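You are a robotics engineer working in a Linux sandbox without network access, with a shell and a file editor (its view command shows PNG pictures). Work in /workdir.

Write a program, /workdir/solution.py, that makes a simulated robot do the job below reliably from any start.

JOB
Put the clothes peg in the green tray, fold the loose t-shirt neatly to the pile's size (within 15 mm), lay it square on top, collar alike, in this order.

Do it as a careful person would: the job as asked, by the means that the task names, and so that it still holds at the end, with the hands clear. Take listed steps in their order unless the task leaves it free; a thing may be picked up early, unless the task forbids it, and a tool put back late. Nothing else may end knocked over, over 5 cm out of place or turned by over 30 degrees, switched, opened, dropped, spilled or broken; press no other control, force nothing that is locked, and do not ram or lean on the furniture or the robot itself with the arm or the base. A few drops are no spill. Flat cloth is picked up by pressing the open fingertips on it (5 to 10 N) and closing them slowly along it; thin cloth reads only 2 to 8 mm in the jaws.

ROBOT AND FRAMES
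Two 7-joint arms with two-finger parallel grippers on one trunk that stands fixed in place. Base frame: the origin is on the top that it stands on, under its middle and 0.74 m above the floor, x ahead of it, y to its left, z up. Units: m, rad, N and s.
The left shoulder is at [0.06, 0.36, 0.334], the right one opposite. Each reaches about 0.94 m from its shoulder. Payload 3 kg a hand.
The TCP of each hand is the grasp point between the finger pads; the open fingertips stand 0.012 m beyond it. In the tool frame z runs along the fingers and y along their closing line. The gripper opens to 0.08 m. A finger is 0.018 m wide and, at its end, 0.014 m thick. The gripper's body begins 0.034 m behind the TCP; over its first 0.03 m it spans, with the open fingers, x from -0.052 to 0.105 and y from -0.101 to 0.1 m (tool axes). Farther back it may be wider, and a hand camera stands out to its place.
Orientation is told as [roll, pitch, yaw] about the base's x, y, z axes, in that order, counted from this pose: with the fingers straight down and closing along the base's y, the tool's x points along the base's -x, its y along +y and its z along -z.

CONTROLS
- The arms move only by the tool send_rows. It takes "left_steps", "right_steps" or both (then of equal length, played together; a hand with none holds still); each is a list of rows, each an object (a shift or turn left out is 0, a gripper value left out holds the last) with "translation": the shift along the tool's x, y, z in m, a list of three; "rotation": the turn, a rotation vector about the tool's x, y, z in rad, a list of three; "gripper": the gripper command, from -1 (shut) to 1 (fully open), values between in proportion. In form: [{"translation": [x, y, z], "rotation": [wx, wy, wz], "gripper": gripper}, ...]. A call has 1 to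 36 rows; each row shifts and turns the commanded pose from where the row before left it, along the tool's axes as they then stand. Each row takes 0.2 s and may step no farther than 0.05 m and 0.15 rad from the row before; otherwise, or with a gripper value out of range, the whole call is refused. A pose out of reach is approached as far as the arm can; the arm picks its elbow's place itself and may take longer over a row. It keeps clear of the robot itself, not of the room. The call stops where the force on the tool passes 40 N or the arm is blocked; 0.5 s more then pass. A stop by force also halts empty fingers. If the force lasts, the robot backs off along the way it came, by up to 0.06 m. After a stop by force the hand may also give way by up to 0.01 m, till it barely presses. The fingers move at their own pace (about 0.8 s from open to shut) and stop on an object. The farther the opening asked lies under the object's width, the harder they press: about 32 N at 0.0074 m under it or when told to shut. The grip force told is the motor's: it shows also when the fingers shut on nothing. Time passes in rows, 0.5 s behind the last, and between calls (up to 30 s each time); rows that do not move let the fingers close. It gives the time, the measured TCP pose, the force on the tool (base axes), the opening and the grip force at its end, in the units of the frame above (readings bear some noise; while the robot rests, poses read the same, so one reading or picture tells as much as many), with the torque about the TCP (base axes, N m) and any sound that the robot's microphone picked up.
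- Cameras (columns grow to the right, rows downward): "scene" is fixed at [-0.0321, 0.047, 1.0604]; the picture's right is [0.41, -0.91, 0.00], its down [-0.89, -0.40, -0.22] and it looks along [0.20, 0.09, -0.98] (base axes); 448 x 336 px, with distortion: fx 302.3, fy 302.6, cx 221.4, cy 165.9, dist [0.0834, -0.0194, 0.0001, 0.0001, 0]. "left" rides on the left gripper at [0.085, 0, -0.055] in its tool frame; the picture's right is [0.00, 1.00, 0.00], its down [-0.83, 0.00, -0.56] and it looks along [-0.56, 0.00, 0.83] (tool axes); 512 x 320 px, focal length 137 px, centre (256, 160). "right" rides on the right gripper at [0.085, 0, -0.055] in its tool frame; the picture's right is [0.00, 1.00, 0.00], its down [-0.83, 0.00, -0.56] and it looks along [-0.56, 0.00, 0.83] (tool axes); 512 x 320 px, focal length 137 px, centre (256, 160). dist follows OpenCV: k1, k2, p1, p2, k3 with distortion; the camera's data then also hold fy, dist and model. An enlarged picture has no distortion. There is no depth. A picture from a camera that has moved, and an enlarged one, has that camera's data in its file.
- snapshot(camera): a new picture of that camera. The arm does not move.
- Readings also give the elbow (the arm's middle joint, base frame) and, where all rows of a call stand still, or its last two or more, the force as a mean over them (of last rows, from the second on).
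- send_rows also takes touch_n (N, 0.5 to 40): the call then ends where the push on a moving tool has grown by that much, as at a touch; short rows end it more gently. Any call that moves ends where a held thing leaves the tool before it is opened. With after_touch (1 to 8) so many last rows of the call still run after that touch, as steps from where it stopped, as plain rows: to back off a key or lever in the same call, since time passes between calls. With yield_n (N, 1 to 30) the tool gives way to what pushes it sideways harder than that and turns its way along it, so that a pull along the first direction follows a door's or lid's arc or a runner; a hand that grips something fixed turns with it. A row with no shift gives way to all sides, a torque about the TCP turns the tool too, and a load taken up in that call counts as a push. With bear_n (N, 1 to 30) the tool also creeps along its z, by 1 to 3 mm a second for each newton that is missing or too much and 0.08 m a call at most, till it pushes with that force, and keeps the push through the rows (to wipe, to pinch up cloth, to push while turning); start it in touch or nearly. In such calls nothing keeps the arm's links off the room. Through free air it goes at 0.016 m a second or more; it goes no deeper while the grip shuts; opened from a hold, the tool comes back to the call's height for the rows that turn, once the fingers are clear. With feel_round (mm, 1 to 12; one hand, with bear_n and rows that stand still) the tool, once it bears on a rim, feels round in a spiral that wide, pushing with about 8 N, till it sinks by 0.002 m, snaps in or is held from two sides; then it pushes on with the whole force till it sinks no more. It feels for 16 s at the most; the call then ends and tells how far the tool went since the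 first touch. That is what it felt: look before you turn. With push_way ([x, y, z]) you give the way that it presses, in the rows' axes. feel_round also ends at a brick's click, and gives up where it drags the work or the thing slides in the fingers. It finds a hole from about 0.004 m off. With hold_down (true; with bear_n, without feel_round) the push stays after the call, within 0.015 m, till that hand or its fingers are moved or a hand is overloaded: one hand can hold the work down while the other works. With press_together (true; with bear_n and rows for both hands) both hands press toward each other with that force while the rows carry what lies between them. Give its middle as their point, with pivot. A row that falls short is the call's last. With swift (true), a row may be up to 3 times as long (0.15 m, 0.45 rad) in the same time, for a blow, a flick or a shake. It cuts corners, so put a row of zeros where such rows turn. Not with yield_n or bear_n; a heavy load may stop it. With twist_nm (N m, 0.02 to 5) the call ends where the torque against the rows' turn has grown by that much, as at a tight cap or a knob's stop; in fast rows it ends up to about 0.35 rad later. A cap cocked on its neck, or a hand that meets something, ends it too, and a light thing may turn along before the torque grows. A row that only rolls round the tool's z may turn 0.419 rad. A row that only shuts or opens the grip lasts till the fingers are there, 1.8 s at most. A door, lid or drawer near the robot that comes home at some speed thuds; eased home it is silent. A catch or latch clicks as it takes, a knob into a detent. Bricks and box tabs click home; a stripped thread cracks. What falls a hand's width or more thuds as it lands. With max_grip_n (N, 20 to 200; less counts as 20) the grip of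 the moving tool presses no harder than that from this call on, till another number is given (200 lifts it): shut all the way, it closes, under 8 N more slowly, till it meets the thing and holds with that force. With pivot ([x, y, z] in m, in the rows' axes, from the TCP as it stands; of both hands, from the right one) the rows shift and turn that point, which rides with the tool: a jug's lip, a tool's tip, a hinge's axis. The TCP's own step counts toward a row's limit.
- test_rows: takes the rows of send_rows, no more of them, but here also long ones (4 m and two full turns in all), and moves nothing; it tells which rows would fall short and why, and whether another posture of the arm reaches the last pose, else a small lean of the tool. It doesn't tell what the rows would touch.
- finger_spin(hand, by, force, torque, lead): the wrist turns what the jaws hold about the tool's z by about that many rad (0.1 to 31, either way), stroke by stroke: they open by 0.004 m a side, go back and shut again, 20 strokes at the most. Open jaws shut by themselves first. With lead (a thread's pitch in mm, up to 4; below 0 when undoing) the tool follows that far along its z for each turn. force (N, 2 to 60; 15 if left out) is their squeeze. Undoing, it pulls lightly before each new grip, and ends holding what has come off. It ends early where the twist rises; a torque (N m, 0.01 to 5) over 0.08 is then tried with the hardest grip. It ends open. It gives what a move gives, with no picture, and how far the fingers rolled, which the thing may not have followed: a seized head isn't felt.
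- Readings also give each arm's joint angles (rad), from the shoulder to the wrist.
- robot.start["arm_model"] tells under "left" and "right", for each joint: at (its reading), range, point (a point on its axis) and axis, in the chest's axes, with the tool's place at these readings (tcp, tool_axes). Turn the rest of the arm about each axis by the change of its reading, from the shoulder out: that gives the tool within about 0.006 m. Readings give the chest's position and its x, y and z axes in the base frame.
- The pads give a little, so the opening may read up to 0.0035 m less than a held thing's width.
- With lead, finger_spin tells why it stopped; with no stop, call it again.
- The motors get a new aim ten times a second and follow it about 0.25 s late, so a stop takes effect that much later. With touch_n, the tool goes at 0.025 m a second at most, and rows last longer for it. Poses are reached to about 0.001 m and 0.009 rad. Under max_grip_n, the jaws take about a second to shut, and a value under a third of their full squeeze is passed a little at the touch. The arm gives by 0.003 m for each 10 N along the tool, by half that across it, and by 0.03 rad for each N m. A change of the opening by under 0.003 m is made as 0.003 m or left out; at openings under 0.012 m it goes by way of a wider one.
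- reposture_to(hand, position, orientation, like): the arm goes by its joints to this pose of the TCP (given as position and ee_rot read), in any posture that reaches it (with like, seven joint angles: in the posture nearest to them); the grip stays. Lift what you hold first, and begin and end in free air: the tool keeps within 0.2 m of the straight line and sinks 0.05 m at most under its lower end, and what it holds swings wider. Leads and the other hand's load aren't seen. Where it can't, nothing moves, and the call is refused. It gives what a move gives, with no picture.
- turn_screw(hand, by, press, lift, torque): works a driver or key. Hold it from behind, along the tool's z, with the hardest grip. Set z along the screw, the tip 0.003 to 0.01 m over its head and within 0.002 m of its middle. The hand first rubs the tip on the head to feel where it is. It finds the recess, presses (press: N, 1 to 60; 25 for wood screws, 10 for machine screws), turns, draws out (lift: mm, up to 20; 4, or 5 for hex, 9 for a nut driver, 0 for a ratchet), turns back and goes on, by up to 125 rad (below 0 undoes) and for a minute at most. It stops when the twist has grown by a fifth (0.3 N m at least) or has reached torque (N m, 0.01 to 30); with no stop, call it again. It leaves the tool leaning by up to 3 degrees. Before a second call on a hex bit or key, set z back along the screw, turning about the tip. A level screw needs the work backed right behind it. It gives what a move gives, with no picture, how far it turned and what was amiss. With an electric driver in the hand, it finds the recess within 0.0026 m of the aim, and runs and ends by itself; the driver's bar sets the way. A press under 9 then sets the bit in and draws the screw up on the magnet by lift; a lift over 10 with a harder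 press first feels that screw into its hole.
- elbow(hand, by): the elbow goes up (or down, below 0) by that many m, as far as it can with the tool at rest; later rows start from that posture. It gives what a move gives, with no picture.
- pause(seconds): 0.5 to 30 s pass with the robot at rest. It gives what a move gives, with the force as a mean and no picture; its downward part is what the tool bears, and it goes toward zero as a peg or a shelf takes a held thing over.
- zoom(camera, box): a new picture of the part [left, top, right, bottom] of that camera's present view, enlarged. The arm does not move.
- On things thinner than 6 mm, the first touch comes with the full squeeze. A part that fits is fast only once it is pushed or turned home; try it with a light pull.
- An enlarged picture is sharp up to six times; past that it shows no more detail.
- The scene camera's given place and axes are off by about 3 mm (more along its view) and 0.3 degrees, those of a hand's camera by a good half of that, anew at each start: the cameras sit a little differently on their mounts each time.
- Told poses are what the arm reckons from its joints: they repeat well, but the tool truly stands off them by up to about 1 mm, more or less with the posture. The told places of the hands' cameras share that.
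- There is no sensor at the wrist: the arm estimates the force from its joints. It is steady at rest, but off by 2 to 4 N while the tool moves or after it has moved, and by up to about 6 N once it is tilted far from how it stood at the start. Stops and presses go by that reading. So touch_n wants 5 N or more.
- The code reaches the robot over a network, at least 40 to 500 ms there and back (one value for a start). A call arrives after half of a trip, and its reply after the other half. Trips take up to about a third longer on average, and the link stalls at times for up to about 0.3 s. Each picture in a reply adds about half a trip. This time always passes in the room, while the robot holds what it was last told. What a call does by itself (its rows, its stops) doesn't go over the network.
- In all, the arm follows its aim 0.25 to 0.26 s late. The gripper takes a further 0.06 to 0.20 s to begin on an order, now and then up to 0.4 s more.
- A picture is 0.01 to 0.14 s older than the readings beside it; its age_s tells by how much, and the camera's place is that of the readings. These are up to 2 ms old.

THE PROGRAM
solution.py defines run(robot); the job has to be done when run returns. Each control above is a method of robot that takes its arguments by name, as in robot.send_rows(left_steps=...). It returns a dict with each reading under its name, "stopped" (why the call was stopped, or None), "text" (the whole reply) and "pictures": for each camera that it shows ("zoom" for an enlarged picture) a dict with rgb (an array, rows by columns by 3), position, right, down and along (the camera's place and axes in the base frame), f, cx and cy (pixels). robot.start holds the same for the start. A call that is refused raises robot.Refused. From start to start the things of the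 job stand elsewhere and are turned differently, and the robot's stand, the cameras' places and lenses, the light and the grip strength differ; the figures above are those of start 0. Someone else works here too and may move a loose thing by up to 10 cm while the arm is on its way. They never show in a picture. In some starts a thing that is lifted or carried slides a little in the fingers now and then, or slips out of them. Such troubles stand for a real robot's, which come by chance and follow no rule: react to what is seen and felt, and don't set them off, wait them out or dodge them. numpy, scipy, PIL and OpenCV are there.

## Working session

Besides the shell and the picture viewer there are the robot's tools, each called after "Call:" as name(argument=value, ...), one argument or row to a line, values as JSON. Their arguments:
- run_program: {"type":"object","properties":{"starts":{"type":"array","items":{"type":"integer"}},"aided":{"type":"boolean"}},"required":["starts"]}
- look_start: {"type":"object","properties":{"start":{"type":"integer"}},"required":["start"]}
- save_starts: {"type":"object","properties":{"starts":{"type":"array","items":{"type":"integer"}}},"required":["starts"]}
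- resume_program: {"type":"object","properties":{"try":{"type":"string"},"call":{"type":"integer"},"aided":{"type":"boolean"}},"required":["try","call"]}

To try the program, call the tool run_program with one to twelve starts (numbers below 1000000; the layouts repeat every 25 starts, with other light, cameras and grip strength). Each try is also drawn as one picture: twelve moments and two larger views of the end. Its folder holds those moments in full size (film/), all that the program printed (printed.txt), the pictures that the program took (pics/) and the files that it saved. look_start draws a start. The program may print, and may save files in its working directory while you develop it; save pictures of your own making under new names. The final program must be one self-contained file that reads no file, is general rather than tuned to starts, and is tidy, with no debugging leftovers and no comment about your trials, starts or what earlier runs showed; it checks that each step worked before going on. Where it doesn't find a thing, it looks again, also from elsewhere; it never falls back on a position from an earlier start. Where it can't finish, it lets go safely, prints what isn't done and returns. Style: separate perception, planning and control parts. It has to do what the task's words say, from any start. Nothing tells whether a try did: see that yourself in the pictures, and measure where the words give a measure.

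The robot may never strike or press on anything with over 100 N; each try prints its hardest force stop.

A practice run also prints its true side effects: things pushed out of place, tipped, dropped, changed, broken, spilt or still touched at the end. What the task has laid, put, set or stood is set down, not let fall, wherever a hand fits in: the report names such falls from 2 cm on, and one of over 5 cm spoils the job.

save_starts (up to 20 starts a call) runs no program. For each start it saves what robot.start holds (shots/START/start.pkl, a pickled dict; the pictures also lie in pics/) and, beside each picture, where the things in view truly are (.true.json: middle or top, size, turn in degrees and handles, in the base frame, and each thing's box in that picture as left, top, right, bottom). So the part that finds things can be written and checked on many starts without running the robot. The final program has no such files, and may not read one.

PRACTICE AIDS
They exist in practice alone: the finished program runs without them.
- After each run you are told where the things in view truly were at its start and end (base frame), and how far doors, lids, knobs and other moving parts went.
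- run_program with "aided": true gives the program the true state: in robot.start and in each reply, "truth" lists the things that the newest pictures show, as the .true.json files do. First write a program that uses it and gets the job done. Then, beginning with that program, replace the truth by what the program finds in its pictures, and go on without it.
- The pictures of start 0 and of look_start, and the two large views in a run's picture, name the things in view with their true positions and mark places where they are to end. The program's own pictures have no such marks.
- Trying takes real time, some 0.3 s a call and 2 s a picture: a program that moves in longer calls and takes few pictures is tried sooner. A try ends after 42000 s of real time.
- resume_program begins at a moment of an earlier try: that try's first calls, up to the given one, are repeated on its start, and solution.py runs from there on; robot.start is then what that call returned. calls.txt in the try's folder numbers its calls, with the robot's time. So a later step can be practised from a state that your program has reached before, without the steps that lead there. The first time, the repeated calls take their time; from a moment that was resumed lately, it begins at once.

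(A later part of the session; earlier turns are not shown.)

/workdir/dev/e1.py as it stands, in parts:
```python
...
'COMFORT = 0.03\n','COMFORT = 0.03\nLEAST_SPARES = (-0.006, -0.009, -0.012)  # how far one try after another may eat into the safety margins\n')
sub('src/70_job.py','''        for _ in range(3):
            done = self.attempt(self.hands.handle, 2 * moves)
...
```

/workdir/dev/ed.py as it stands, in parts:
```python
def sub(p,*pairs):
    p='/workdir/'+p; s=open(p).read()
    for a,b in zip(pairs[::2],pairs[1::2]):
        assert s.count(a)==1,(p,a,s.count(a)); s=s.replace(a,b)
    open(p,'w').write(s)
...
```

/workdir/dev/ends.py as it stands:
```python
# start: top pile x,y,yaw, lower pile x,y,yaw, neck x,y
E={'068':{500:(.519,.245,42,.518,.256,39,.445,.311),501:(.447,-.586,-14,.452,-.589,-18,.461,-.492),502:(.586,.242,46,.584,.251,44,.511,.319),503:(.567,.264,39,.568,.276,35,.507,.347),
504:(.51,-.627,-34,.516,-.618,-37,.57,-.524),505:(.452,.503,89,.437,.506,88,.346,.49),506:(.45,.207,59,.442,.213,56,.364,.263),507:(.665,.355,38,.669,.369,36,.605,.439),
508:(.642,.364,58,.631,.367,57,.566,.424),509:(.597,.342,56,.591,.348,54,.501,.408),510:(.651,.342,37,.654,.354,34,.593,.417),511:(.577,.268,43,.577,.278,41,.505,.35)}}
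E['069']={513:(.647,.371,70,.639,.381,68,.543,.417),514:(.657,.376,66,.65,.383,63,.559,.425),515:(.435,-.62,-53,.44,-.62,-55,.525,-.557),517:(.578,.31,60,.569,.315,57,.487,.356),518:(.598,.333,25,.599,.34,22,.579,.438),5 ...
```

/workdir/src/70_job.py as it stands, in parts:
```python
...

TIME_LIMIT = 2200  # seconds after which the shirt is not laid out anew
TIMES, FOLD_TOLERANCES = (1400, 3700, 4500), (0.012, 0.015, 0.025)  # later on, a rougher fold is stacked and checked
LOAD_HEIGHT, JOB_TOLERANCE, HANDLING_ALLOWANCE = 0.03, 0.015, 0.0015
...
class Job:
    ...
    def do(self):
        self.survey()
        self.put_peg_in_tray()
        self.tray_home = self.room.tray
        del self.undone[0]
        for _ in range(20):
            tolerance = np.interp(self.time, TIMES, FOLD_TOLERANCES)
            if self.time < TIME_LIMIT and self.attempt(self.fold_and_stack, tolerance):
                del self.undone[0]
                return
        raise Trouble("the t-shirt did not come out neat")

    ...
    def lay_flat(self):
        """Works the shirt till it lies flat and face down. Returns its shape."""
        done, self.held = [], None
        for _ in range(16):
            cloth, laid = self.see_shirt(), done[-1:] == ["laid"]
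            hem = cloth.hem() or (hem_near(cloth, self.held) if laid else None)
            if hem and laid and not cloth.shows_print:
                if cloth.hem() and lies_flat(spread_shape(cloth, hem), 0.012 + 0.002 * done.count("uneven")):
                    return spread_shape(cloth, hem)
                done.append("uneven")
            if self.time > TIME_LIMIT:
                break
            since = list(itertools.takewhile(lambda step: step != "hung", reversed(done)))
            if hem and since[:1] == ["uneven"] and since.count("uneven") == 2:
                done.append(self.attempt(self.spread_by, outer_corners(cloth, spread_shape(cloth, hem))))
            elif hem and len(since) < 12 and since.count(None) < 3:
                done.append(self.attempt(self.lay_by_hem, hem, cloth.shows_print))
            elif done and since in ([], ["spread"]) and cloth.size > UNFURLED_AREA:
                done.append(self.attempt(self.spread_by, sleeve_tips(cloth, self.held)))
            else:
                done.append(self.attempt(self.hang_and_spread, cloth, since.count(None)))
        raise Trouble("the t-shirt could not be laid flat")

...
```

Call:
run_program(
  starts=[525,527,531,532,533,536,538,539,568,573],
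)

```text
start 525: the program ran to its end; ended at 2320 s after 1006 calls; force stops 2, the hardest at 41 N; side effects: none; picture: runs/073_start525/film.png
truly, at the start (base frame, m): clothes peg middle [0.101, -0.012, 0.007], turned -30.0 degrees; green tray top [0.377, 0.42, 0.004], turned 111.0 degrees; orange t-shirt middle [0.269, 0.153, 0.022], its own corners (two of the hem, then the upper outer ends) [[0.32, 0.132, 0.003], [0.262, 0.152, 0.002], [0.292, 0.219, 0.001], [0.214, 0.043, 0.002]], the middle of its top edge [0.212, 0.163, 0.002], 22% lying open; price sign middle [0.291, 0.657, 0.067], turned 45.0 degrees; folded orange t-shirt middle [0.539, 0.228, 0.031], turned 42.0 degrees; green tray middle [0.377, 0.42, 0.014], turned 21.0 degrees; folded orange t-shirt middle [0.54, 0.243, 0.01], turned 39.0 degrees
truly, at the end (base frame, m): clothes peg middle [0.378, 0.417, 0.011], turned 32.0 degrees; green tray top [0.377, 0.42, 0.004], turned 111.0 degrees; orange t-shirt middle [0.361, 0.053, 0.022], its own corners (two of the hem, then the upper outer ends) [[0.357, -0.072, 0.002], [0.4, 0.042, 0.002], [0.364, 0.041, 0.001], [0.289, 0.091, 0.013]], the middle of its top edge [0.265, 0.156, 0.003], 26% lying open; green tray middle [0.377, 0.42, 0.014], turned 21.0 degrees; folded orange t-shirt middle [0.534, 0.225, 0.031], turned 42.0 degrees; price sign middle [0.291, 0.657, 0.067], turned 45.0 degrees; folded orange t-shirt middle [0.534, 0.237, 0.01], turned 39.0 degrees
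Setback after 383 s: the t-shirt was not folded across neatly.
Setback after 816 s: the sides were not folded in neatly.
Setback after 1256 s: the t-shirt was not folded across neatly.
Setback after 1584 s: the sides were not folded in neatly.
Setback after 2186 s: the t-shirt does not lie square on the pile.
Setback after 2275 s: the t-shirt could not be laid flat.
Not done: fold the t-shirt neatly and lay it on the pile (the t-shirt did not come out neat).

start 527: the program ran to its end; ended at 1120 s after 500 calls; force stops 1, the hardest at 40 N; side effects: none; picture: runs/073_start527/film.png
truly, at the start (base frame, m): clothes peg middle [0.127, 0.128, 0.007], turned 110.0 degrees; green tray top [0.515, 0.532, 0.004], turned 102.0 degrees; orange t-shirt middle [0.304, 0.225, 0.022], its own corners (two of the hem, then the upper outer ends) [[0.357, 0.241, 0.003], [0.3, 0.219, 0.002], [0.28, 0.29, 0.001], [0.333, 0.105, 0.001]], the middle of its top edge [0.254, 0.196, 0.002], 22% lying open; green tray middle [0.515, 0.532, 0.014], turned 12.0 degrees; folded orange t-shirt middle [0.592, 0.246, 0.031], turned 46.0 degrees; price sign middle [0.362, 0.727, 0.067], turned 45.0 degrees; folded orange t-shirt middle [0.589, 0.258, 0.01], turned 44.0 degrees
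truly, at the end (base frame, m): clothes peg middle [0.516, 0.533, 0.011], turned -166.0 degrees; green tray top [0.515, 0.532, 0.004], turned 102.0 degrees; orange t-shirt middle [0.592, 0.253, 0.056], its own corners (two of the hem, then the upper outer ends) [[0.513, 0.311, 0.054], [0.562, 0.322, 0.055], [0.632, 0.316, 0.054], [0.583, 0.237, 0.061]], the middle of its top edge [0.516, 0.33, 0.044], 27% lying open; green tray middle [0.515, 0.532, 0.014], turned 12.0 degrees; price sign middle [0.362, 0.727, 0.067], turned 45.0 degrees; folded orange t-shirt middle [0.576, 0.266, 0.031], turned 41.0 degrees; folded orange t-shirt middle [0.575, 0.275, 0.01], turned 38.0 degrees
Setback after 434 s: the fingers did not get down to the shirt.
Setback after 477 s: the fingers did not get down to the shirt.

start 531: the program ran to its end; ended at 763 s after 337 calls; force stops 0; side effects: none; picture: runs/073_start531/film.png
truly, at the start (base frame, m): clothes peg middle [0.134, -0.011, 0.007], turned -15.0 degrees; green tray top [0.353, 0.462, 0.004], turned 121.0 degrees; orange t-shirt middle [0.265, 0.078, 0.022], its own corners (two of the hem, then the upper outer ends) [[0.32, 0.083, 0.003], [0.259, 0.074, 0.002], [0.255, 0.147, 0.001], [0.268, -0.045, 0.002]], the middle of its top edge [0.21, 0.06, 0.002], 22% lying open; folded orange t-shirt middle [0.467, 0.229, 0.031], turned 48.0 degrees; folded orange t-shirt middle [0.462, 0.242, 0.01], turned 46.0 degrees; green tray middle [0.353, 0.462, 0.014], turned 31.0 degrees; price sign middle [0.291, 0.657, 0.067], turned 45.0 degrees
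truly, at the end (base frame, m): clothes peg middle [0.355, 0.463, 0.011], turned 16.0 degrees; green tray top [0.353, 0.462, 0.004], turned 121.0 degrees; orange t-shirt middle [0.477, 0.211, 0.054], its own corners (two of the hem, then the upper outer ends) [[0.401, 0.242, 0.05], [0.428, 0.283, 0.051], [0.515, 0.246, 0.063], [0.399, 0.136, 0.045]], the middle of its top edge [0.387, 0.288, 0.044], 28% lying open; green tray middle [0.353, 0.462, 0.014], turned 31.0 degrees; price sign middle [0.291, 0.657, 0.067], turned 45.0 degrees; folded orange t-shirt middle [0.461, 0.219, 0.031], turned 56.0 degrees; folded orange t-shirt middle [0.454, 0.225, 0.01], turned 53.0 degrees

start 532: the program ran to its end; ended at 1704 s after 744 calls; force stops 0; side effects: none; picture: runs/073_start532/film.png
truly, at the start (base frame, m): clothes peg middle [0.126, 0.016, 0.007], turned 80.0 degrees; green tray top [0.338, 0.506, 0.004], turned 132.0 degrees; orange t-shirt middle [0.339, 0.224, 0.022], its own corners (two of the hem, then the upper outer ends) [[0.395, 0.221, 0.003], [0.333, 0.221, 0.002], [0.34, 0.294, 0.001], [0.323, 0.102, 0.002]], the middle of its top edge [0.282, 0.215, 0.002], 22% lying open; green tray middle [0.338, 0.506, 0.014], turned 42.0 degrees; price sign middle [0.362, 0.727, 0.067], turned 45.0 degrees; folded orange t-shirt middle [0.67, 0.357, 0.031], turned 39.0 degrees; folded orange t-shirt middle [0.674, 0.374, 0.01], turned 37.0 degrees
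truly, at the end (base frame, m): clothes peg middle [0.34, 0.509, 0.011], turned -119.0 degrees; green tray top [0.339, 0.507, 0.004], turned 132.0 degrees; orange t-shirt middle [0.675, 0.346, 0.054], its own corners (two of the hem, then the upper outer ends) [[0.607, 0.372, 0.052], [0.656, 0.405, 0.05], [0.723, 0.406, 0.053], [0.614, 0.365, 0.051]], the middle of its top edge [0.58, 0.423, 0.043], 30% lying open; green tray middle [0.339, 0.507, 0.014], turned 42.0 degrees; price sign middle [0.362, 0.727, 0.067], turned 45.0 degrees; folded orange t-shirt middle [0.669, 0.362, 0.01], turned 42.0 degrees
Setback after 721 s: the t-shirt does not lie square on the pile.
Setback after 845 s: what was carried did not get to its place.
Setback after 1171 s: the sides were not folded in neatly.

start 533: the program ran to its end; ended at 538 s after 236 calls; force stops 0; side effects: none; picture: runs/073_start533/film.png
truly, at the start (base frame, m): clothes peg middle [0.093, 0.199, 0.007], turned -95.0 degrees; green tray top [0.373, 0.457, 0.004], turned 166.0 degrees; orange t-shirt middle [0.373, 0.206, 0.022], its own corners (two of the hem, then the upper outer ends) [[0.427, 0.22, 0.003], [0.368, 0.201, 0.002], [0.352, 0.273, 0.001], [0.394, 0.085, 0.001]], the middle of its top edge [0.321, 0.18, 0.002], 22% lying open; green tray middle [0.373, 0.457, 0.014], turned 76.0 degrees; price sign middle [0.362, 0.727, 0.067], turned 45.0 degrees; folded orange t-shirt middle [0.656, 0.36, 0.031], turned 60.0 degrees; folded orange t-shirt middle [0.646, 0.369, 0.01], turned 58.0 degrees
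truly, at the end (base frame, m): clothes peg middle [0.372, 0.463, 0.011], turned -99.0 degrees; green tray top [0.374, 0.462, 0.004], turned 166.0 degrees; orange t-shirt middle [0.665, 0.348, 0.055], its own corners (two of the hem, then the upper outer ends) [[0.583, 0.352, 0.051], [0.594, 0.406, 0.055], [0.662, 0.409, 0.058], [0.643, 0.254, 0.054]], the middle of its top edge [0.567, 0.401, 0.043], 28% lying open; green tray middle [0.374, 0.462, 0.014], turned 76.0 degrees; price sign middle [0.362, 0.727, 0.067], turned 45.0 degrees; folded orange t-shirt middle [0.653, 0.359, 0.031], turned 66.0 degrees; folded orange t-shirt middle [0.647, 0.365, 0.01], turned 63.0 degrees

start 536: the program ran to its end; ended at 531 s after 263 calls; force stops 0; side effects: none; picture: runs/073_start536/film.png
truly, at the start (base frame, m): clothes peg middle [0.094, -0.028, 0.007], turned -164.0 degrees; green tray top [0.405, 0.494, 0.004], turned 115.0 degrees; orange t-shirt middle [0.356, 0.217, 0.022], its own corners (two of the hem, then the upper outer ends) [[0.411, 0.22, 0.003], [0.35, 0.213, 0.002], [0.348, 0.286, 0.001], [0.355, 0.094, 0.002]], the middle of its top edge [0.3, 0.201, 0.002], 22% lying open; green tray middle [0.405, 0.494, 0.014], turned 25.0 degrees; price sign middle [0.362, 0.727, 0.067], turned 45.0 degrees; folded orange t-shirt middle [0.581, 0.274, 0.031], turned 41.0 degrees; folded orange t-shirt middle [0.583, 0.289, 0.01], turned 39.0 degrees
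truly, at the end (base frame, m): clothes peg middle [0.406, 0.499, 0.011], turned -152.0 degrees; green tray top [0.405, 0.494, 0.004], turned 115.0 degrees; orange t-shirt middle [0.588, 0.268, 0.053], its own corners (two of the hem, then the upper outer ends) [[0.509, 0.309, 0.052], [0.547, 0.356, 0.052], [0.562, 0.28, 0.047], [0.524, 0.19, 0.046]], the middle of its top edge [0.517, 0.357, 0.043], 29% lying open; green tray middle [0.405, 0.494, 0.014], turned 25.0 degrees; price sign middle [0.362, 0.727, 0.067], turned 45.0 degrees; folded orange t-shirt middle [0.574, 0.277, 0.031], turned 41.0 degrees; folded orange t-shirt middle [0.574, 0.29, 0.01], turned 39.0 degrees

start 538: the program ran to its end; ended at 779 s after 355 calls; force stops 1, the hardest at 47 N; side effects: none; picture: runs/073_start538/film.png
truly, at the start (base frame, m): clothes peg middle [0.12, 0.08, 0.007], turned -98.0 degrees; green tray top [0.399, 0.535, 0.004], turned 166.0 degrees; orange t-shirt middle [0.35, 0.151, 0.022], its own corners (two of the hem, then the upper outer ends) [[0.403, 0.135, 0.003], [0.343, 0.149, 0.002], [0.367, 0.219, 0.001], [0.306, 0.036, 0.002]], the middle of its top edge [0.292, 0.155, 0.002], 22% lying open; green tray middle [0.399, 0.535, 0.014], turned 76.0 degrees; price sign middle [0.362, 0.727, 0.067], turned 45.0 degrees; folded orange t-shirt middle [0.661, 0.374, 0.031], turned 66.0 degrees; folded orange t-shirt middle [0.653, 0.384, 0.01], turned 63.0 degrees
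truly, at the end (base frame, m): clothes peg middle [0.397, 0.533, 0.011], turned -98.0 degrees; green tray top [0.399, 0.534, 0.004], turned 166.0 degrees; orange t-shirt middle [0.675, 0.36, 0.055], its own corners (two of the hem, then the upper outer ends) [[0.598, 0.372, 0.05], [0.608, 0.422, 0.047], [0.716, 0.435, 0.053], [0.647, 0.301, 0.052]], the middle of its top edge [0.561, 0.4, 0.044], 28% lying open; green tray middle [0.399, 0.534, 0.014], turned 76.0 degrees; price sign middle [0.362, 0.727, 0.067], turned 45.0 degrees; folded orange t-shirt middle [0.66, 0.369, 0.031], turned 65.0 degrees; folded orange t-shirt middle [0.653, 0.377, 0.01], turned 63.0 degrees
Setback after 390 s: there is no room for the arms to make a move.

start 539: the program ran to its end; ended at 1466 s after 619 calls; force stops 0; side effects: none; picture: runs/073_start539/film.png
truly, at the start (base frame, m): clothes peg middle [0.128, 0.138, 0.007], turned 176.0 degrees; green tray top [0.35, 0.49, 0.004], turned 132.0 degrees; orange t-shirt middle [0.34, 0.232, 0.022], its own corners (two of the hem, then the upper outer ends) [[0.391, 0.254, 0.003], [0.336, 0.226, 0.002], [0.308, 0.294, 0.001], [0.382, 0.116, 0.002]], the middle of its top edge [0.293, 0.197, 0.002], 22% lying open; green tray middle [0.35, 0.49, 0.014], turned 42.0 degrees; folded orange t-shirt middle [0.666, 0.378, 0.031], turned 61.0 degrees; price sign middle [0.362, 0.727, 0.067], turned 45.0 degrees; folded orange t-shirt middle [0.656, 0.387, 0.01], turned 59.0 degrees
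truly, at the end (base frame, m): clothes peg middle [0.353, 0.491, 0.011], turned -141.0 degrees; green tray top [0.35, 0.49, 0.004], turned 132.0 degrees; orange t-shirt middle [0.684, 0.365, 0.055], its own corners (two of the hem, then the upper outer ends) [[0.596, 0.36, 0.052], [0.62, 0.4, 0.05], [0.653, 0.454, 0.056], [0.682, 0.283, 0.055]], the middle of its top edge [0.576, 0.404, 0.043], 28% lying open; green tray middle [0.35, 0.49, 0.014], turned 42.0 degrees; price sign middle [0.362, 0.727, 0.067], turned 45.0 degrees; folded orange t-shirt middle [0.67, 0.371, 0.031], turned 71.0 degrees; folded orange t-shirt middle [0.665, 0.38, 0.01], turned 69.0 degrees
Setback after 530 s: the t-shirt does not lie square on the pile.
Setback after 905 s: the sides were not folded in neatly.

start 568: the program ran to its end; ended at 680 s after 322 calls; force stops 0; side effects: none; picture: runs/073_start568/film.png
truly, at the start (base frame, m): clothes peg middle [0.108, 0.188, 0.007], turned -19.0 degrees; green tray top [0.438, 0.564, 0.004], turned 117.0 degrees; orange t-shirt middle [0.375, 0.156, 0.022], its own corners (two of the hem, then the upper outer ends) [[0.427, 0.176, 0.003], [0.371, 0.15, 0.002], [0.347, 0.22, 0.001], [0.411, 0.038, 0.002]], the middle of its top edge [0.327, 0.124, 0.002], 21% lying open; green tray middle [0.438, 0.564, 0.014], turned 27.0 degrees; folded orange t-shirt middle [0.594, 0.336, 0.031], turned 25.0 degrees; price sign middle [0.362, 0.727, 0.067], turned 45.0 degrees; folded orange t-shirt middle [0.595, 0.346, 0.01], turned 22.0 degrees
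truly, at the end (base frame, m): clothes peg middle [0.429, 0.564, 0.011], turned 18.0 degrees; green tray top [0.438, 0.564, 0.004], turned 117.0 degrees; orange t-shirt middle [0.614, 0.314, 0.054], its own corners (two of the hem, then the upper outer ends) [[0.561, 0.387, 0.055], [0.617, 0.409, 0.053], [0.669, 0.331, 0.05], [0.57, 0.29, 0.05]], the middle of its top edge [0.582, 0.42, 0.043], 28% lying open; green tray middle [0.438, 0.564, 0.014], turned 27.0 degrees; price sign middle [0.362, 0.727, 0.067], turned 45.0 degrees; folded orange t-shirt middle [0.603, 0.33, 0.031], turned 22.0 degrees; folded orange t-shirt middle [0.599, 0.34, 0.01], turned 22.0 degrees

start 573: the program ran to its end; ended at 2254 s after 1023 calls; force stops 0; side effects: none; picture: runs/073_start573/film.png
truly, at the start (base frame, m): clothes peg middle [0.176, 0.011, 0.007], turned 108.0 degrees; green tray top [0.518, -0.311, 0.004], turned 36.0 degrees; orange t-shirt middle [0.264, -0.181, 0.022], its own corners (two of the hem, then the upper outer ends) [[0.287, -0.232, 0.003], [0.258, -0.177, 0.002], [0.326, -0.149, 0.001], [0.149, -0.225, 0.002]], the middle of its top edge [0.229, -0.135, 0.002], 22% lying open; folded orange t-shirt middle [0.318, -0.427, 0.031], turned -46.0 degrees; price sign middle [0.727, -0.22, 0.067], turned -45.0 degrees; folded orange t-shirt middle [0.333, -0.426, 0.01], turned -49.0 degrees; green tray middle [0.518, -0.311, 0.014], turned -54.0 degrees
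truly, at the end (base frame, m): clothes peg middle [0.521, -0.312, 0.011], turned 122.0 degrees; green tray top [0.521, -0.311, 0.004], turned 36.0 degrees; orange t-shirt middle [0.308, -0.005, 0.006], its own corners (two of the hem, then the upper outer ends) [[0.317, -0.25, 0.006], [0.087, -0.131, 0.005], [0.349, 0.013, 0.001], [0.544, -0.01, 0.008]], the middle of its top edge [0.373, 0.192, 0.002], 74% lying open; green tray middle [0.521, -0.311, 0.014], turned -54.0 degrees; price sign middle [0.727, -0.22, 0.067], turned -45.0 degrees; folded orange t-shirt middle [0.323, -0.427, 0.031], turned -47.0 degrees; folded orange t-shirt middle [0.329, -0.424, 0.01], turned -50.0 degrees
Setback after 589 s: there is no room for the arms to make a move.
Setback after 602 s: there is no room for the arms to make a move.
Setback after 905 s: the t-shirt does not lie square on the pile.
Setback after 1329 s: the sides were not folded in neatly.
Setback after 1505 s: the fingers did not get down to the shirt.
Setback after 1617 s: the sides were not folded in neatly.
Setback after 2014 s: what was carried did not get to its place.
Setback after 2032 s: a fold could not be made.
Setback after 2229 s: the t-shirt could not be laid flat.
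Not done: fold the t-shirt neatly and lay it on the pile (the t-shirt did not come out neat).
```

```bash
cd /workdir/dev; export OMP_NUM_THREADS=1; cat >> ends.py <<'E'
E['071']={512:(.537,.262,63,.53,.27,61,.446,.301),526:(.432,-.574,-20,.44,-.573,-24,.465,-.473),528:(.567,.262,41,.568,.275,38,.51,.344),529:(.494,-.604,-35,.495,-.599,-40,.541,-.523),530:(.474,.505,90,.461,.509,88,.367,.504),534:(.6,.349,61,.591,.353,58,.518,.392),535:(.647,.353,36,.649,.365,32,.599,.431),541:(.609,.349,33,.608,.361,30,.546,.433),546:(.475,-.608,-43,.483,-.607,-47,.541,-.549),549:(.26,-.444,-41,.267,-.443,-44,.326,-.364)}
E['073']={527:(.576,.266,41,.575,.275,38,.516,.33),531:(.461,.219,56,.454,.225,53,.387,.288),532:(.669,.351,44,.669,.362,42,.58,.423),533:(.653,.359,66,.647,.365,63,.567,.401),536:(.574,.277,41,.574,.29,39,.517,.357),538:(.66,.369,65,.653,.377,63,.561,.4),539:(.67,.371,71,.665,.38,69,.576,.404),568:(.603,.33,22,.599,.34,22,.582,.42)}
E
cat ev.py | cut -c1-260; python ev.py 071 | grep -v rag; cp /tmp/t.png /tmp/t71.png; python ev.py 073 | grep -v rag; cp /tmp/t.png /tmp/t73.png
```

```text
from lib import *
from ends import E
run=sys.argv[1]; T=[]; mm=lambda *v:' '.join('%4d'%round(1000*x) for x in v)
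for s,e in E[run].items():
    pile=Box(e[:2],math.radians(e[2]+90),(.229,.189),.042)
    fs=sorted(glob.glob(f'/workdir/runs/{run}_start{s}/pics/*_zoom.png'),key=lambda f:int(os.path.basename(f).split('_')[0]))[-9:]
    f=[f for f in fs if dist(loadpic(f)['position'][:2],pile.centre)<0.16 and project(loadpic(f),np.c_[pile.corners(),[.05]*4])[2].all()][-1]; p=loadpic(f)
    v=TopView(p,around(pile.centre,.32,pile.angle),.056,0.001); plain=v.warmth>CLOTH_WARMTH; b=nearest_blob(v,v.blobs(v.opened(plain,.003),.01),pile.centre); P=v.local[b]
    print(s,'size',mm(*np.ptp(P,axis=0)),'minrect',mm(*box_around(P).size),'over fold/collar/right/left',mm(-P[:,0].min()-.1145,P[:,0].max()-.1145,-P[:,1].min()-.0945,P[:,1].max()-.0945),'neck',mm(*pile.local(e[6:])),'cam',mm(*pile.local(p['position'][:2]),p['
    sh=Shape(v.outline(b),pile.centre,pile.angle); print('     rag',mm(*[(k*sh.across).max()-np.median(k*sh.edge(k,-.09,.07)) for k in (1,-1)]),mm(*[np.ptp(sh.edge(k,-.09,.07)) for k in (1,-1)]),mm(np.median(sh.end(-1,-.07,.07))-sh.along.min()))
    c,r,_=project(p,np.insert(v.points,2,.056,axis=-1)); im=cv2.remap(np.asarray(p['rgb']),c,r,cv2.INTER_LINEAR)[::-1,::-1,::-1].copy()
    cv2.rectangle(im,(160-95,160-115),(160+94,160+114),(255,0,0),1); cv2.putText(im,str(s),(3,16),0,0.6,(0,0,255),2); T.append(im)
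while len(T)%4: T.append(T[0]*0)
cv2.imwrite('/tmp/t.png',np.vstack([np.hstack(T[i:i+4]) for i in range(0,len(T),4)]))
512 size  239  186 minrect  237  187 over fold/collar/right/left    9    1    5   -8 neck   99    7 cam   20    2  423
526 size  237  194 minrect  237  194 over fold/collar/right/left    6    2    7   -2 neck  106    4 cam    2   19  422
528 size  229  182 minrect  229  182 over fold/collar/right/left    3   -3    0   -7 neck   99  -11 cam   16   12  423
529 size  226  183 minrect  225  184 over fold/collar/right/left    9  -12    0   -6 neck   93    8 cam   -7   19  422
530 size  235  194 minrect  234  193 over fold/collar/right/left    4    2    0    5 neck  107    1 cam   22    9  424
534 size  225  196 minrect  225  196 over fold/collar/right/left    5   -9    0    7 neck   93    2 cam   26    9  423
535 size  233  187 minrect  233  186 over fold/collar/right/left   10   -6    3   -5 neck   91   -7 cam    7   19  423
541 size  235  188 minrect  231  185 over fold/collar/right/left    3    3  -10    9 neck  105    7 cam   18   23  423
546 size  226  205 minrect  226  205 over fold/collar/right/left    9  -12    9    7 neck   88   -8 cam  -14   28  422
549 size  234  195 minrect  230  198 over fold/collar/right/left   -4    9   -1    7 neck  104    3 cam   -1   23  422
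527 size  225  192 minrect  225  192 over fold/collar/right/left    6  -10    4   -1 neck   88    3 cam   -2   17  423
531 size  233  202 minrect  228  199 over fold/collar/right/left    5   -1    3   10 neck  100  -16 cam   22   10  423
532 size  242  196 minrect  243  184 over fold/collar/right/left    3   10   -4   11 neck  114   14 cam   21   16  423
533 size  232  192 minrect  233  191 over fold/collar/right/left    7   -4   -4    7 neck   96   -3 cam   21    9  423
536 size  230  203 minrect  230  201 over fold/collar/right/left    0    1   13    1 neck   98   -9 cam   17   14  423
538 size  239  195 minrect  237  194 over fold/collar/right/left    5    5    3    3 neck  103   14 cam   25    8  422
539 size  229  188 minrect  224  186 over fold/collar/right/left    2   -2   -6    5 neck  100   -1 cam   21   13  423
568 size  231  193 minrect  227  192 over fold/collar/right/left   10   -8    6   -2 neck   91  -14 cam    3   21  423
```

View /tmp/t73.png

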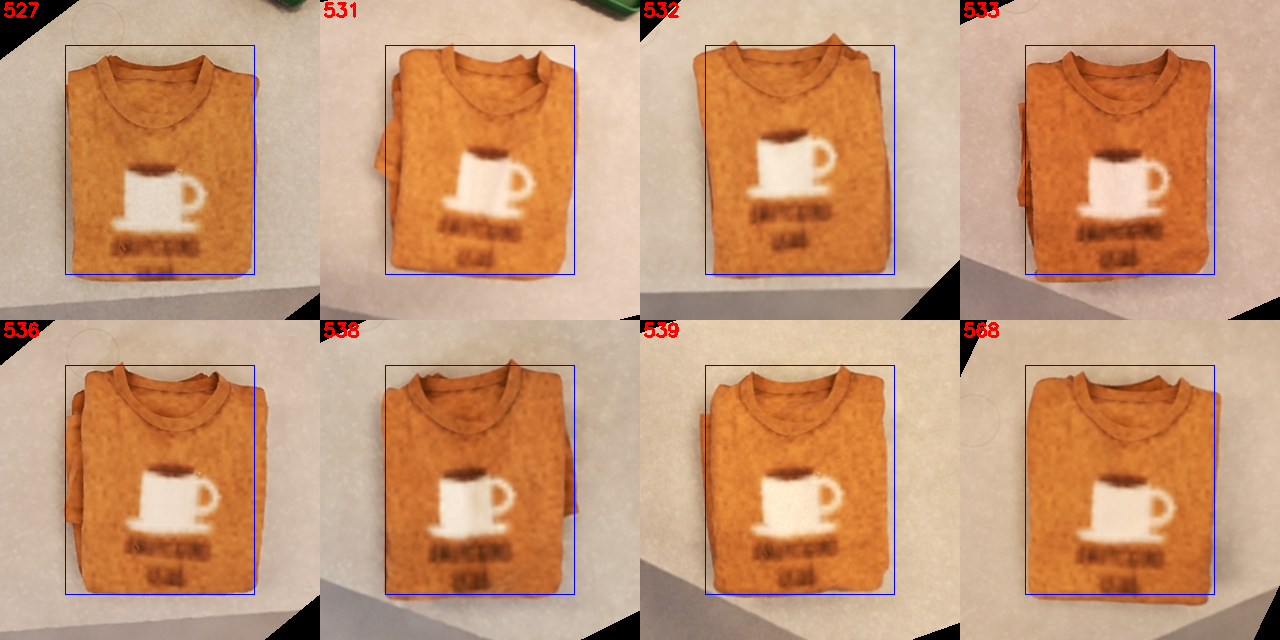

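View /tmp/t71.png

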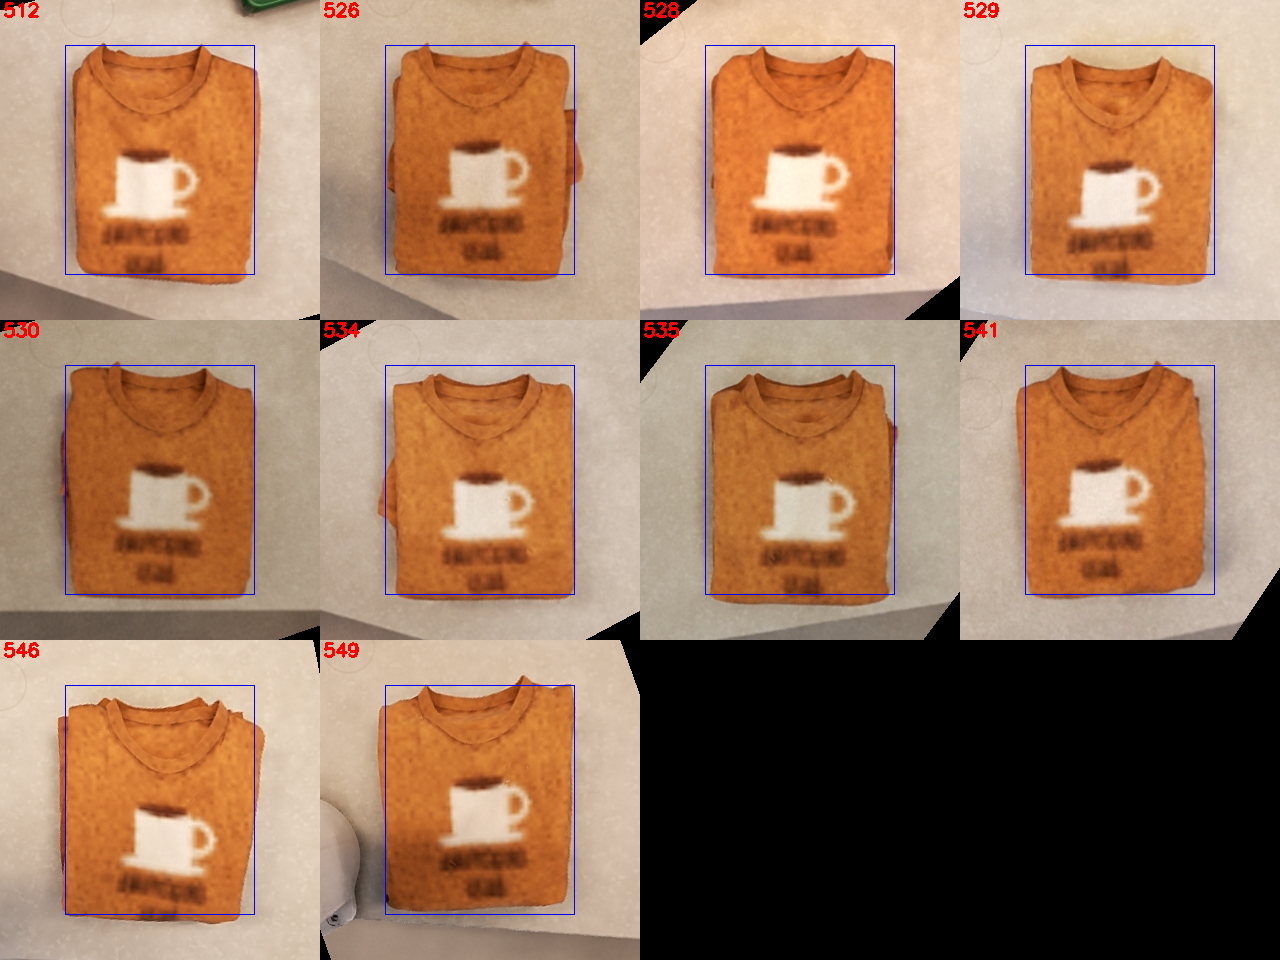

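```bash
cd /workdir/dev; python - <<'E'
from ed import sub
sub('src/70_job.py','''TIME_LIMIT = 2200  # seconds after which the shirt is not laid out anew
''','''LAST_GO, LAST_LAYING = 4500, 5500  # seconds after which no new go is begun, and the shirt is not laid out anew
''','self.time < TIME_LIMIT and','self.time < LAST_GO and','self.time > TIME_LIMIT:','self.time > LAST_LAYING:')
E
cd ..; cat src/[1-7]0_*.py > old/final.py; sed 's/^LAST_GO, LAST_LAYING = 4500, 5500/LAST_GO, LAST_LAYING = 520, 660/' old/final.py > solution.py; diff old/final.py solution.py; grep -c TIME_LIMIT solution.py; python -c "import solution"; ls runs | grep -c start537
```

```text
1940c1940
< LAST_GO, LAST_LAYING = 4500, 5500  # seconds after which no new go is begun, and the shirt is not laid out anew
---
> LAST_GO, LAST_LAYING = 520, 660  # seconds after which no new go is begun, and the shirt is not laid out anew
0
0
```

```bash
cd /workdir; ls runs | tail -3; diff old/final.py solution.py
```

```text
073_start539
073_start568
073_start573
1940c1940
< LAST_GO, LAST_LAYING = 4500, 5500  # seconds after which no new go is begun, and the shirt is not laid out anew
---
> LAST_GO, LAST_LAYING = 520, 660  # seconds after which no new go is begun, and the shirt is not laid out anew
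```

```bash
cd /workdir; ls runs | tail -2; printf 'def run(robot):\n    pass\n' > solution.py
```

```text
073_start568
073_start573
```

Call:
resume_program(
  try="073_start536",
  call=1,
)

```text
start 536: the program ran to its end; ended at 2 s after 0 calls; force stops 0; side effects: none; picture: runs/074_start536/film.png
truly, at the start (base frame, m): clothes peg middle [0.094, -0.028, 0.007], turned -164.0 degrees; green tray top [0.405, 0.494, 0.004], turned 115.0 degrees; orange t-shirt middle [0.356, 0.217, 0.022], its own corners (two of the hem, then the upper outer ends) [[0.411, 0.22, 0.003], [0.35, 0.213, 0.002], [0.348, 0.286, 0.001], [0.355, 0.094, 0.002]], the middle of its top edge [0.3, 0.201, 0.002], 22% lying open; green tray middle [0.405, 0.494, 0.014], turned 25.0 degrees; price sign middle [0.362, 0.727, 0.067], turned 45.0 degrees; folded orange t-shirt middle [0.581, 0.274, 0.031], turned 41.0 degrees; folded orange t-shirt middle [0.583, 0.289, 0.01], turned 39.0 degrees
truly, at the end (base frame, m): clothes peg middle [0.094, -0.028, 0.007], turned -164.0 degrees; green tray top [0.405, 0.494, 0.004], turned 115.0 degrees; orange t-shirt middle [0.356, 0.217, 0.022], its own corners (two of the hem, then the upper outer ends) [[0.411, 0.22, 0.003], [0.35, 0.213, 0.002], [0.348, 0.286, 0.001], [0.355, 0.094, 0.002]], the middle of its top edge [0.3, 0.201, 0.002], 22% lying open; green tray middle [0.405, 0.494, 0.014], turned 25.0 degrees; folded orange t-shirt middle [0.581, 0.274, 0.031], turned 41.0 degrees; price sign middle [0.362, 0.727, 0.067], turned 45.0 degrees; folded orange t-shirt middle [0.583, 0.289, 0.01], turned 39.0 degrees
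```

```bash
cd /workdir; cp old/final.py solution.py; wc -l solution.py; grep -n "^LAST_GO" solution.py
```

```text
2382 solution.py
1940:LAST_GO, LAST_LAYING = 4500, 5500  # seconds after which no new go is begun, and the shirt is not laid out anew
```

```bash
cd /workdir; sed 's/^LAST_GO, LAST_LAYING = 4500, 5500/LAST_GO, LAST_LAYING = 500, 620/' old/final.py > solution.py; diff old/final.py solution.py
```

```text
1940c1940
< LAST_GO, LAST_LAYING = 4500, 5500  # seconds after which no new go is begun, and the shirt is not laid out anew
---
> LAST_GO, LAST_LAYING = 500, 620  # seconds after which no new go is begun, and the shirt is not laid out anew
```

Call:
run_program(
  starts=[537],
)

```text
start 537: the program ran to its end; ended at 667 s after 267 calls; force stops 0; side effects: stall pile was pushed out of place; picture: runs/075_start537/film.png
truly, at the start (base frame, m): clothes peg middle [0.126, 0.004, 0.007], turned -87.0 degrees; green tray top [0.411, 0.49, 0.004], turned 169.0 degrees; orange t-shirt middle [0.236, 0.111, 0.022], its own corners (two of the hem, then the upper outer ends) [[0.292, 0.105, 0.003], [0.23, 0.108, 0.002], [0.24, 0.181, 0.001], [0.215, -0.01, 0.002]], the middle of its top edge [0.179, 0.104, 0.002], 22% lying open; price sign middle [0.291, 0.657, 0.067], turned 45.0 degrees; green tray middle [0.411, 0.49, 0.014], turned 79.0 degrees; folded orange t-shirt middle [0.54, 0.268, 0.031], turned 59.0 degrees; folded orange t-shirt middle [0.53, 0.276, 0.01], turned 56.0 degrees
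truly, at the end (base frame, m): clothes peg middle [0.406, 0.489, 0.011], turned -104.0 degrees; green tray top [0.411, 0.49, 0.004], turned 169.0 degrees; orange t-shirt middle [0.37, 0.122, 0.005], its own corners (two of the hem, then the upper outer ends) [[0.332, -0.144, 0.002], [0.122, 0.06, 0.004], [0.342, 0.334, 0.014], [0.538, 0.088, 0.004]], the middle of its top edge [0.488, 0.266, 0.002], 87% lying open; green tray middle [0.411, 0.49, 0.014], turned 79.0 degrees; folded orange t-shirt middle [0.601, 0.408, 0.031], turned 58.0 degrees; price sign middle [0.291, 0.657, 0.067], turned 45.0 degrees; folded orange t-shirt middle [0.59, 0.415, 0.01], turned 55.0 degrees
Setback after 642 s: the t-shirt could not be laid flat.
Not done: fold the t-shirt neatly and lay it on the pile (the t-shirt did not come out neat).
Not done: put the pile back in its place.
```

```bash
cd /workdir; cp old/final.py solution.py; python -c "import solution; print(solution.LAST_GO, solution.LAST_LAYING)"
```

```text
4500 5500
```

View /workdir/runs/075_start537/film.png

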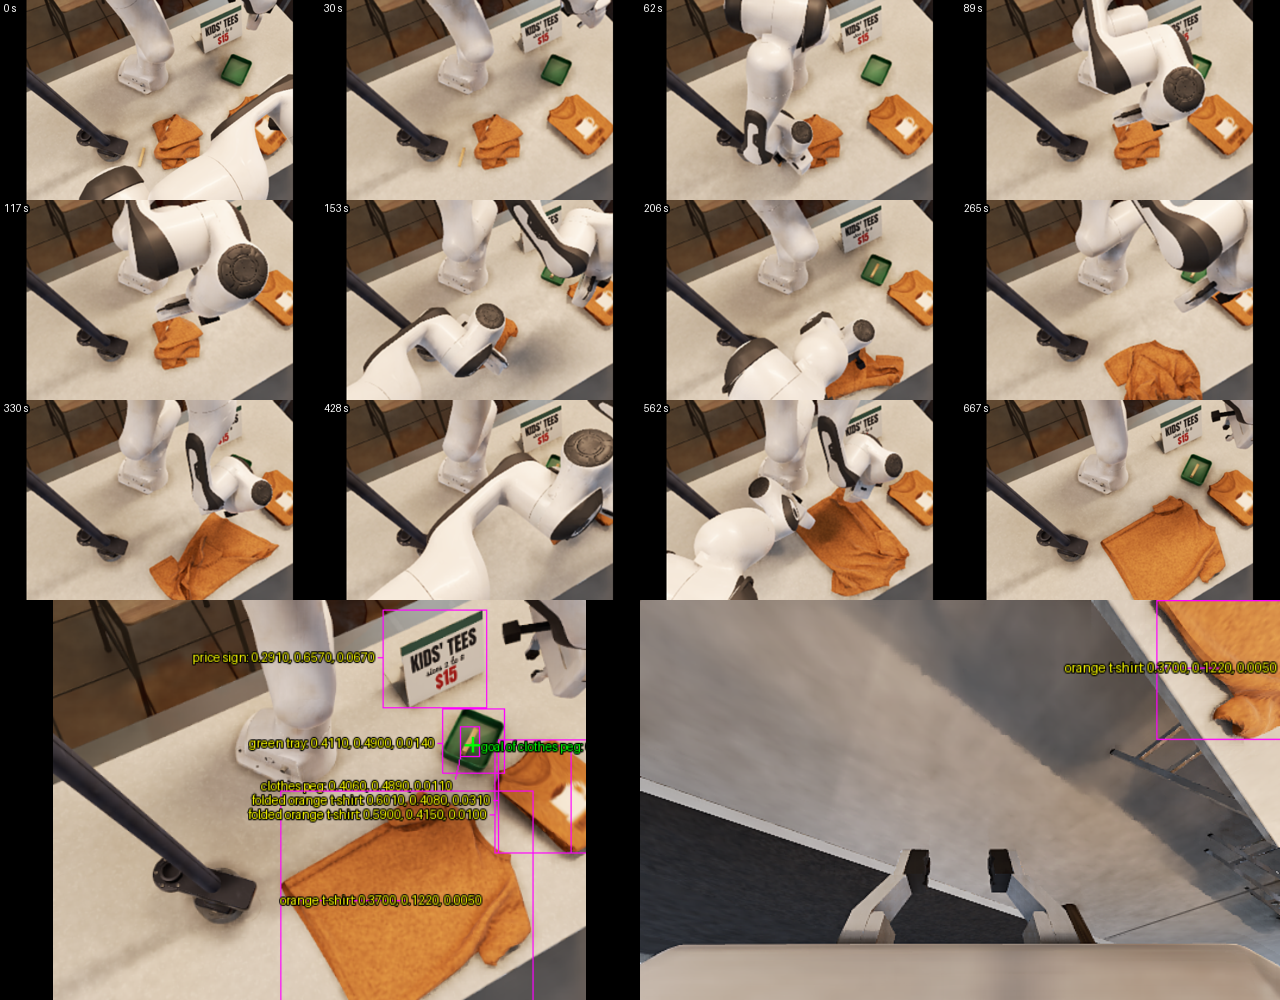

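```bash
cd /workdir; cmp solution.py old/final.py && echo final in place; diff runs/075_start537/solution.py solution.py; echo ---; diff runs/073_start536/solution.py solution.py; echo ---; grep -n "^import\|^from\|open(\|pickle\|truth\|imwrite\|print(" solution.py | cut -c1-130; awk 'length>120' solution.py | wc -l
```

```text
final in place
1940c1940
< LAST_GO, LAST_LAYING = 500, 620  # seconds after which no new go is begun, and the shirt is not laid out anew
---
> LAST_GO, LAST_LAYING = 4500, 5500  # seconds after which no new go is begun, and the shirt is not laid out anew
---
1940c1940
< TIME_LIMIT = 2200  # seconds after which the shirt is not laid out anew
---
> LAST_GO, LAST_LAYING = 4500, 5500  # seconds after which no new go is begun, and the shirt is not laid out anew
1970c1970
<             if self.time < TIME_LIMIT and self.attempt(self.fold_and_stack, tolerance):
---
>             if self.time < LAST_GO and self.attempt(self.fold_and_stack, tolerance):
2285c2285
<             if self.time > TIME_LIMIT:
---
>             if self.time > LAST_LAYING:
---
9:import collections
10:import contextlib
11:import copy
12:import functools
13:import heapq
14:import itertools
15:import math
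17:import cv2
18:import numpy as np
19:from scipy import ndimage
20:from scipy.spatial.transform import Rotation
1980:            print(f"Setback after {self.time:.0f} s: {trouble}.")
2369:                print("Not done: put the pile back in its place.")
2371:                print("Not done: put the tray back in its place.")
2373:                print("Not done: the peg no longer shows in the tray.")
2381:        print(f"Not done: {', '.join(job.undone)} ({trouble}).")
0
```

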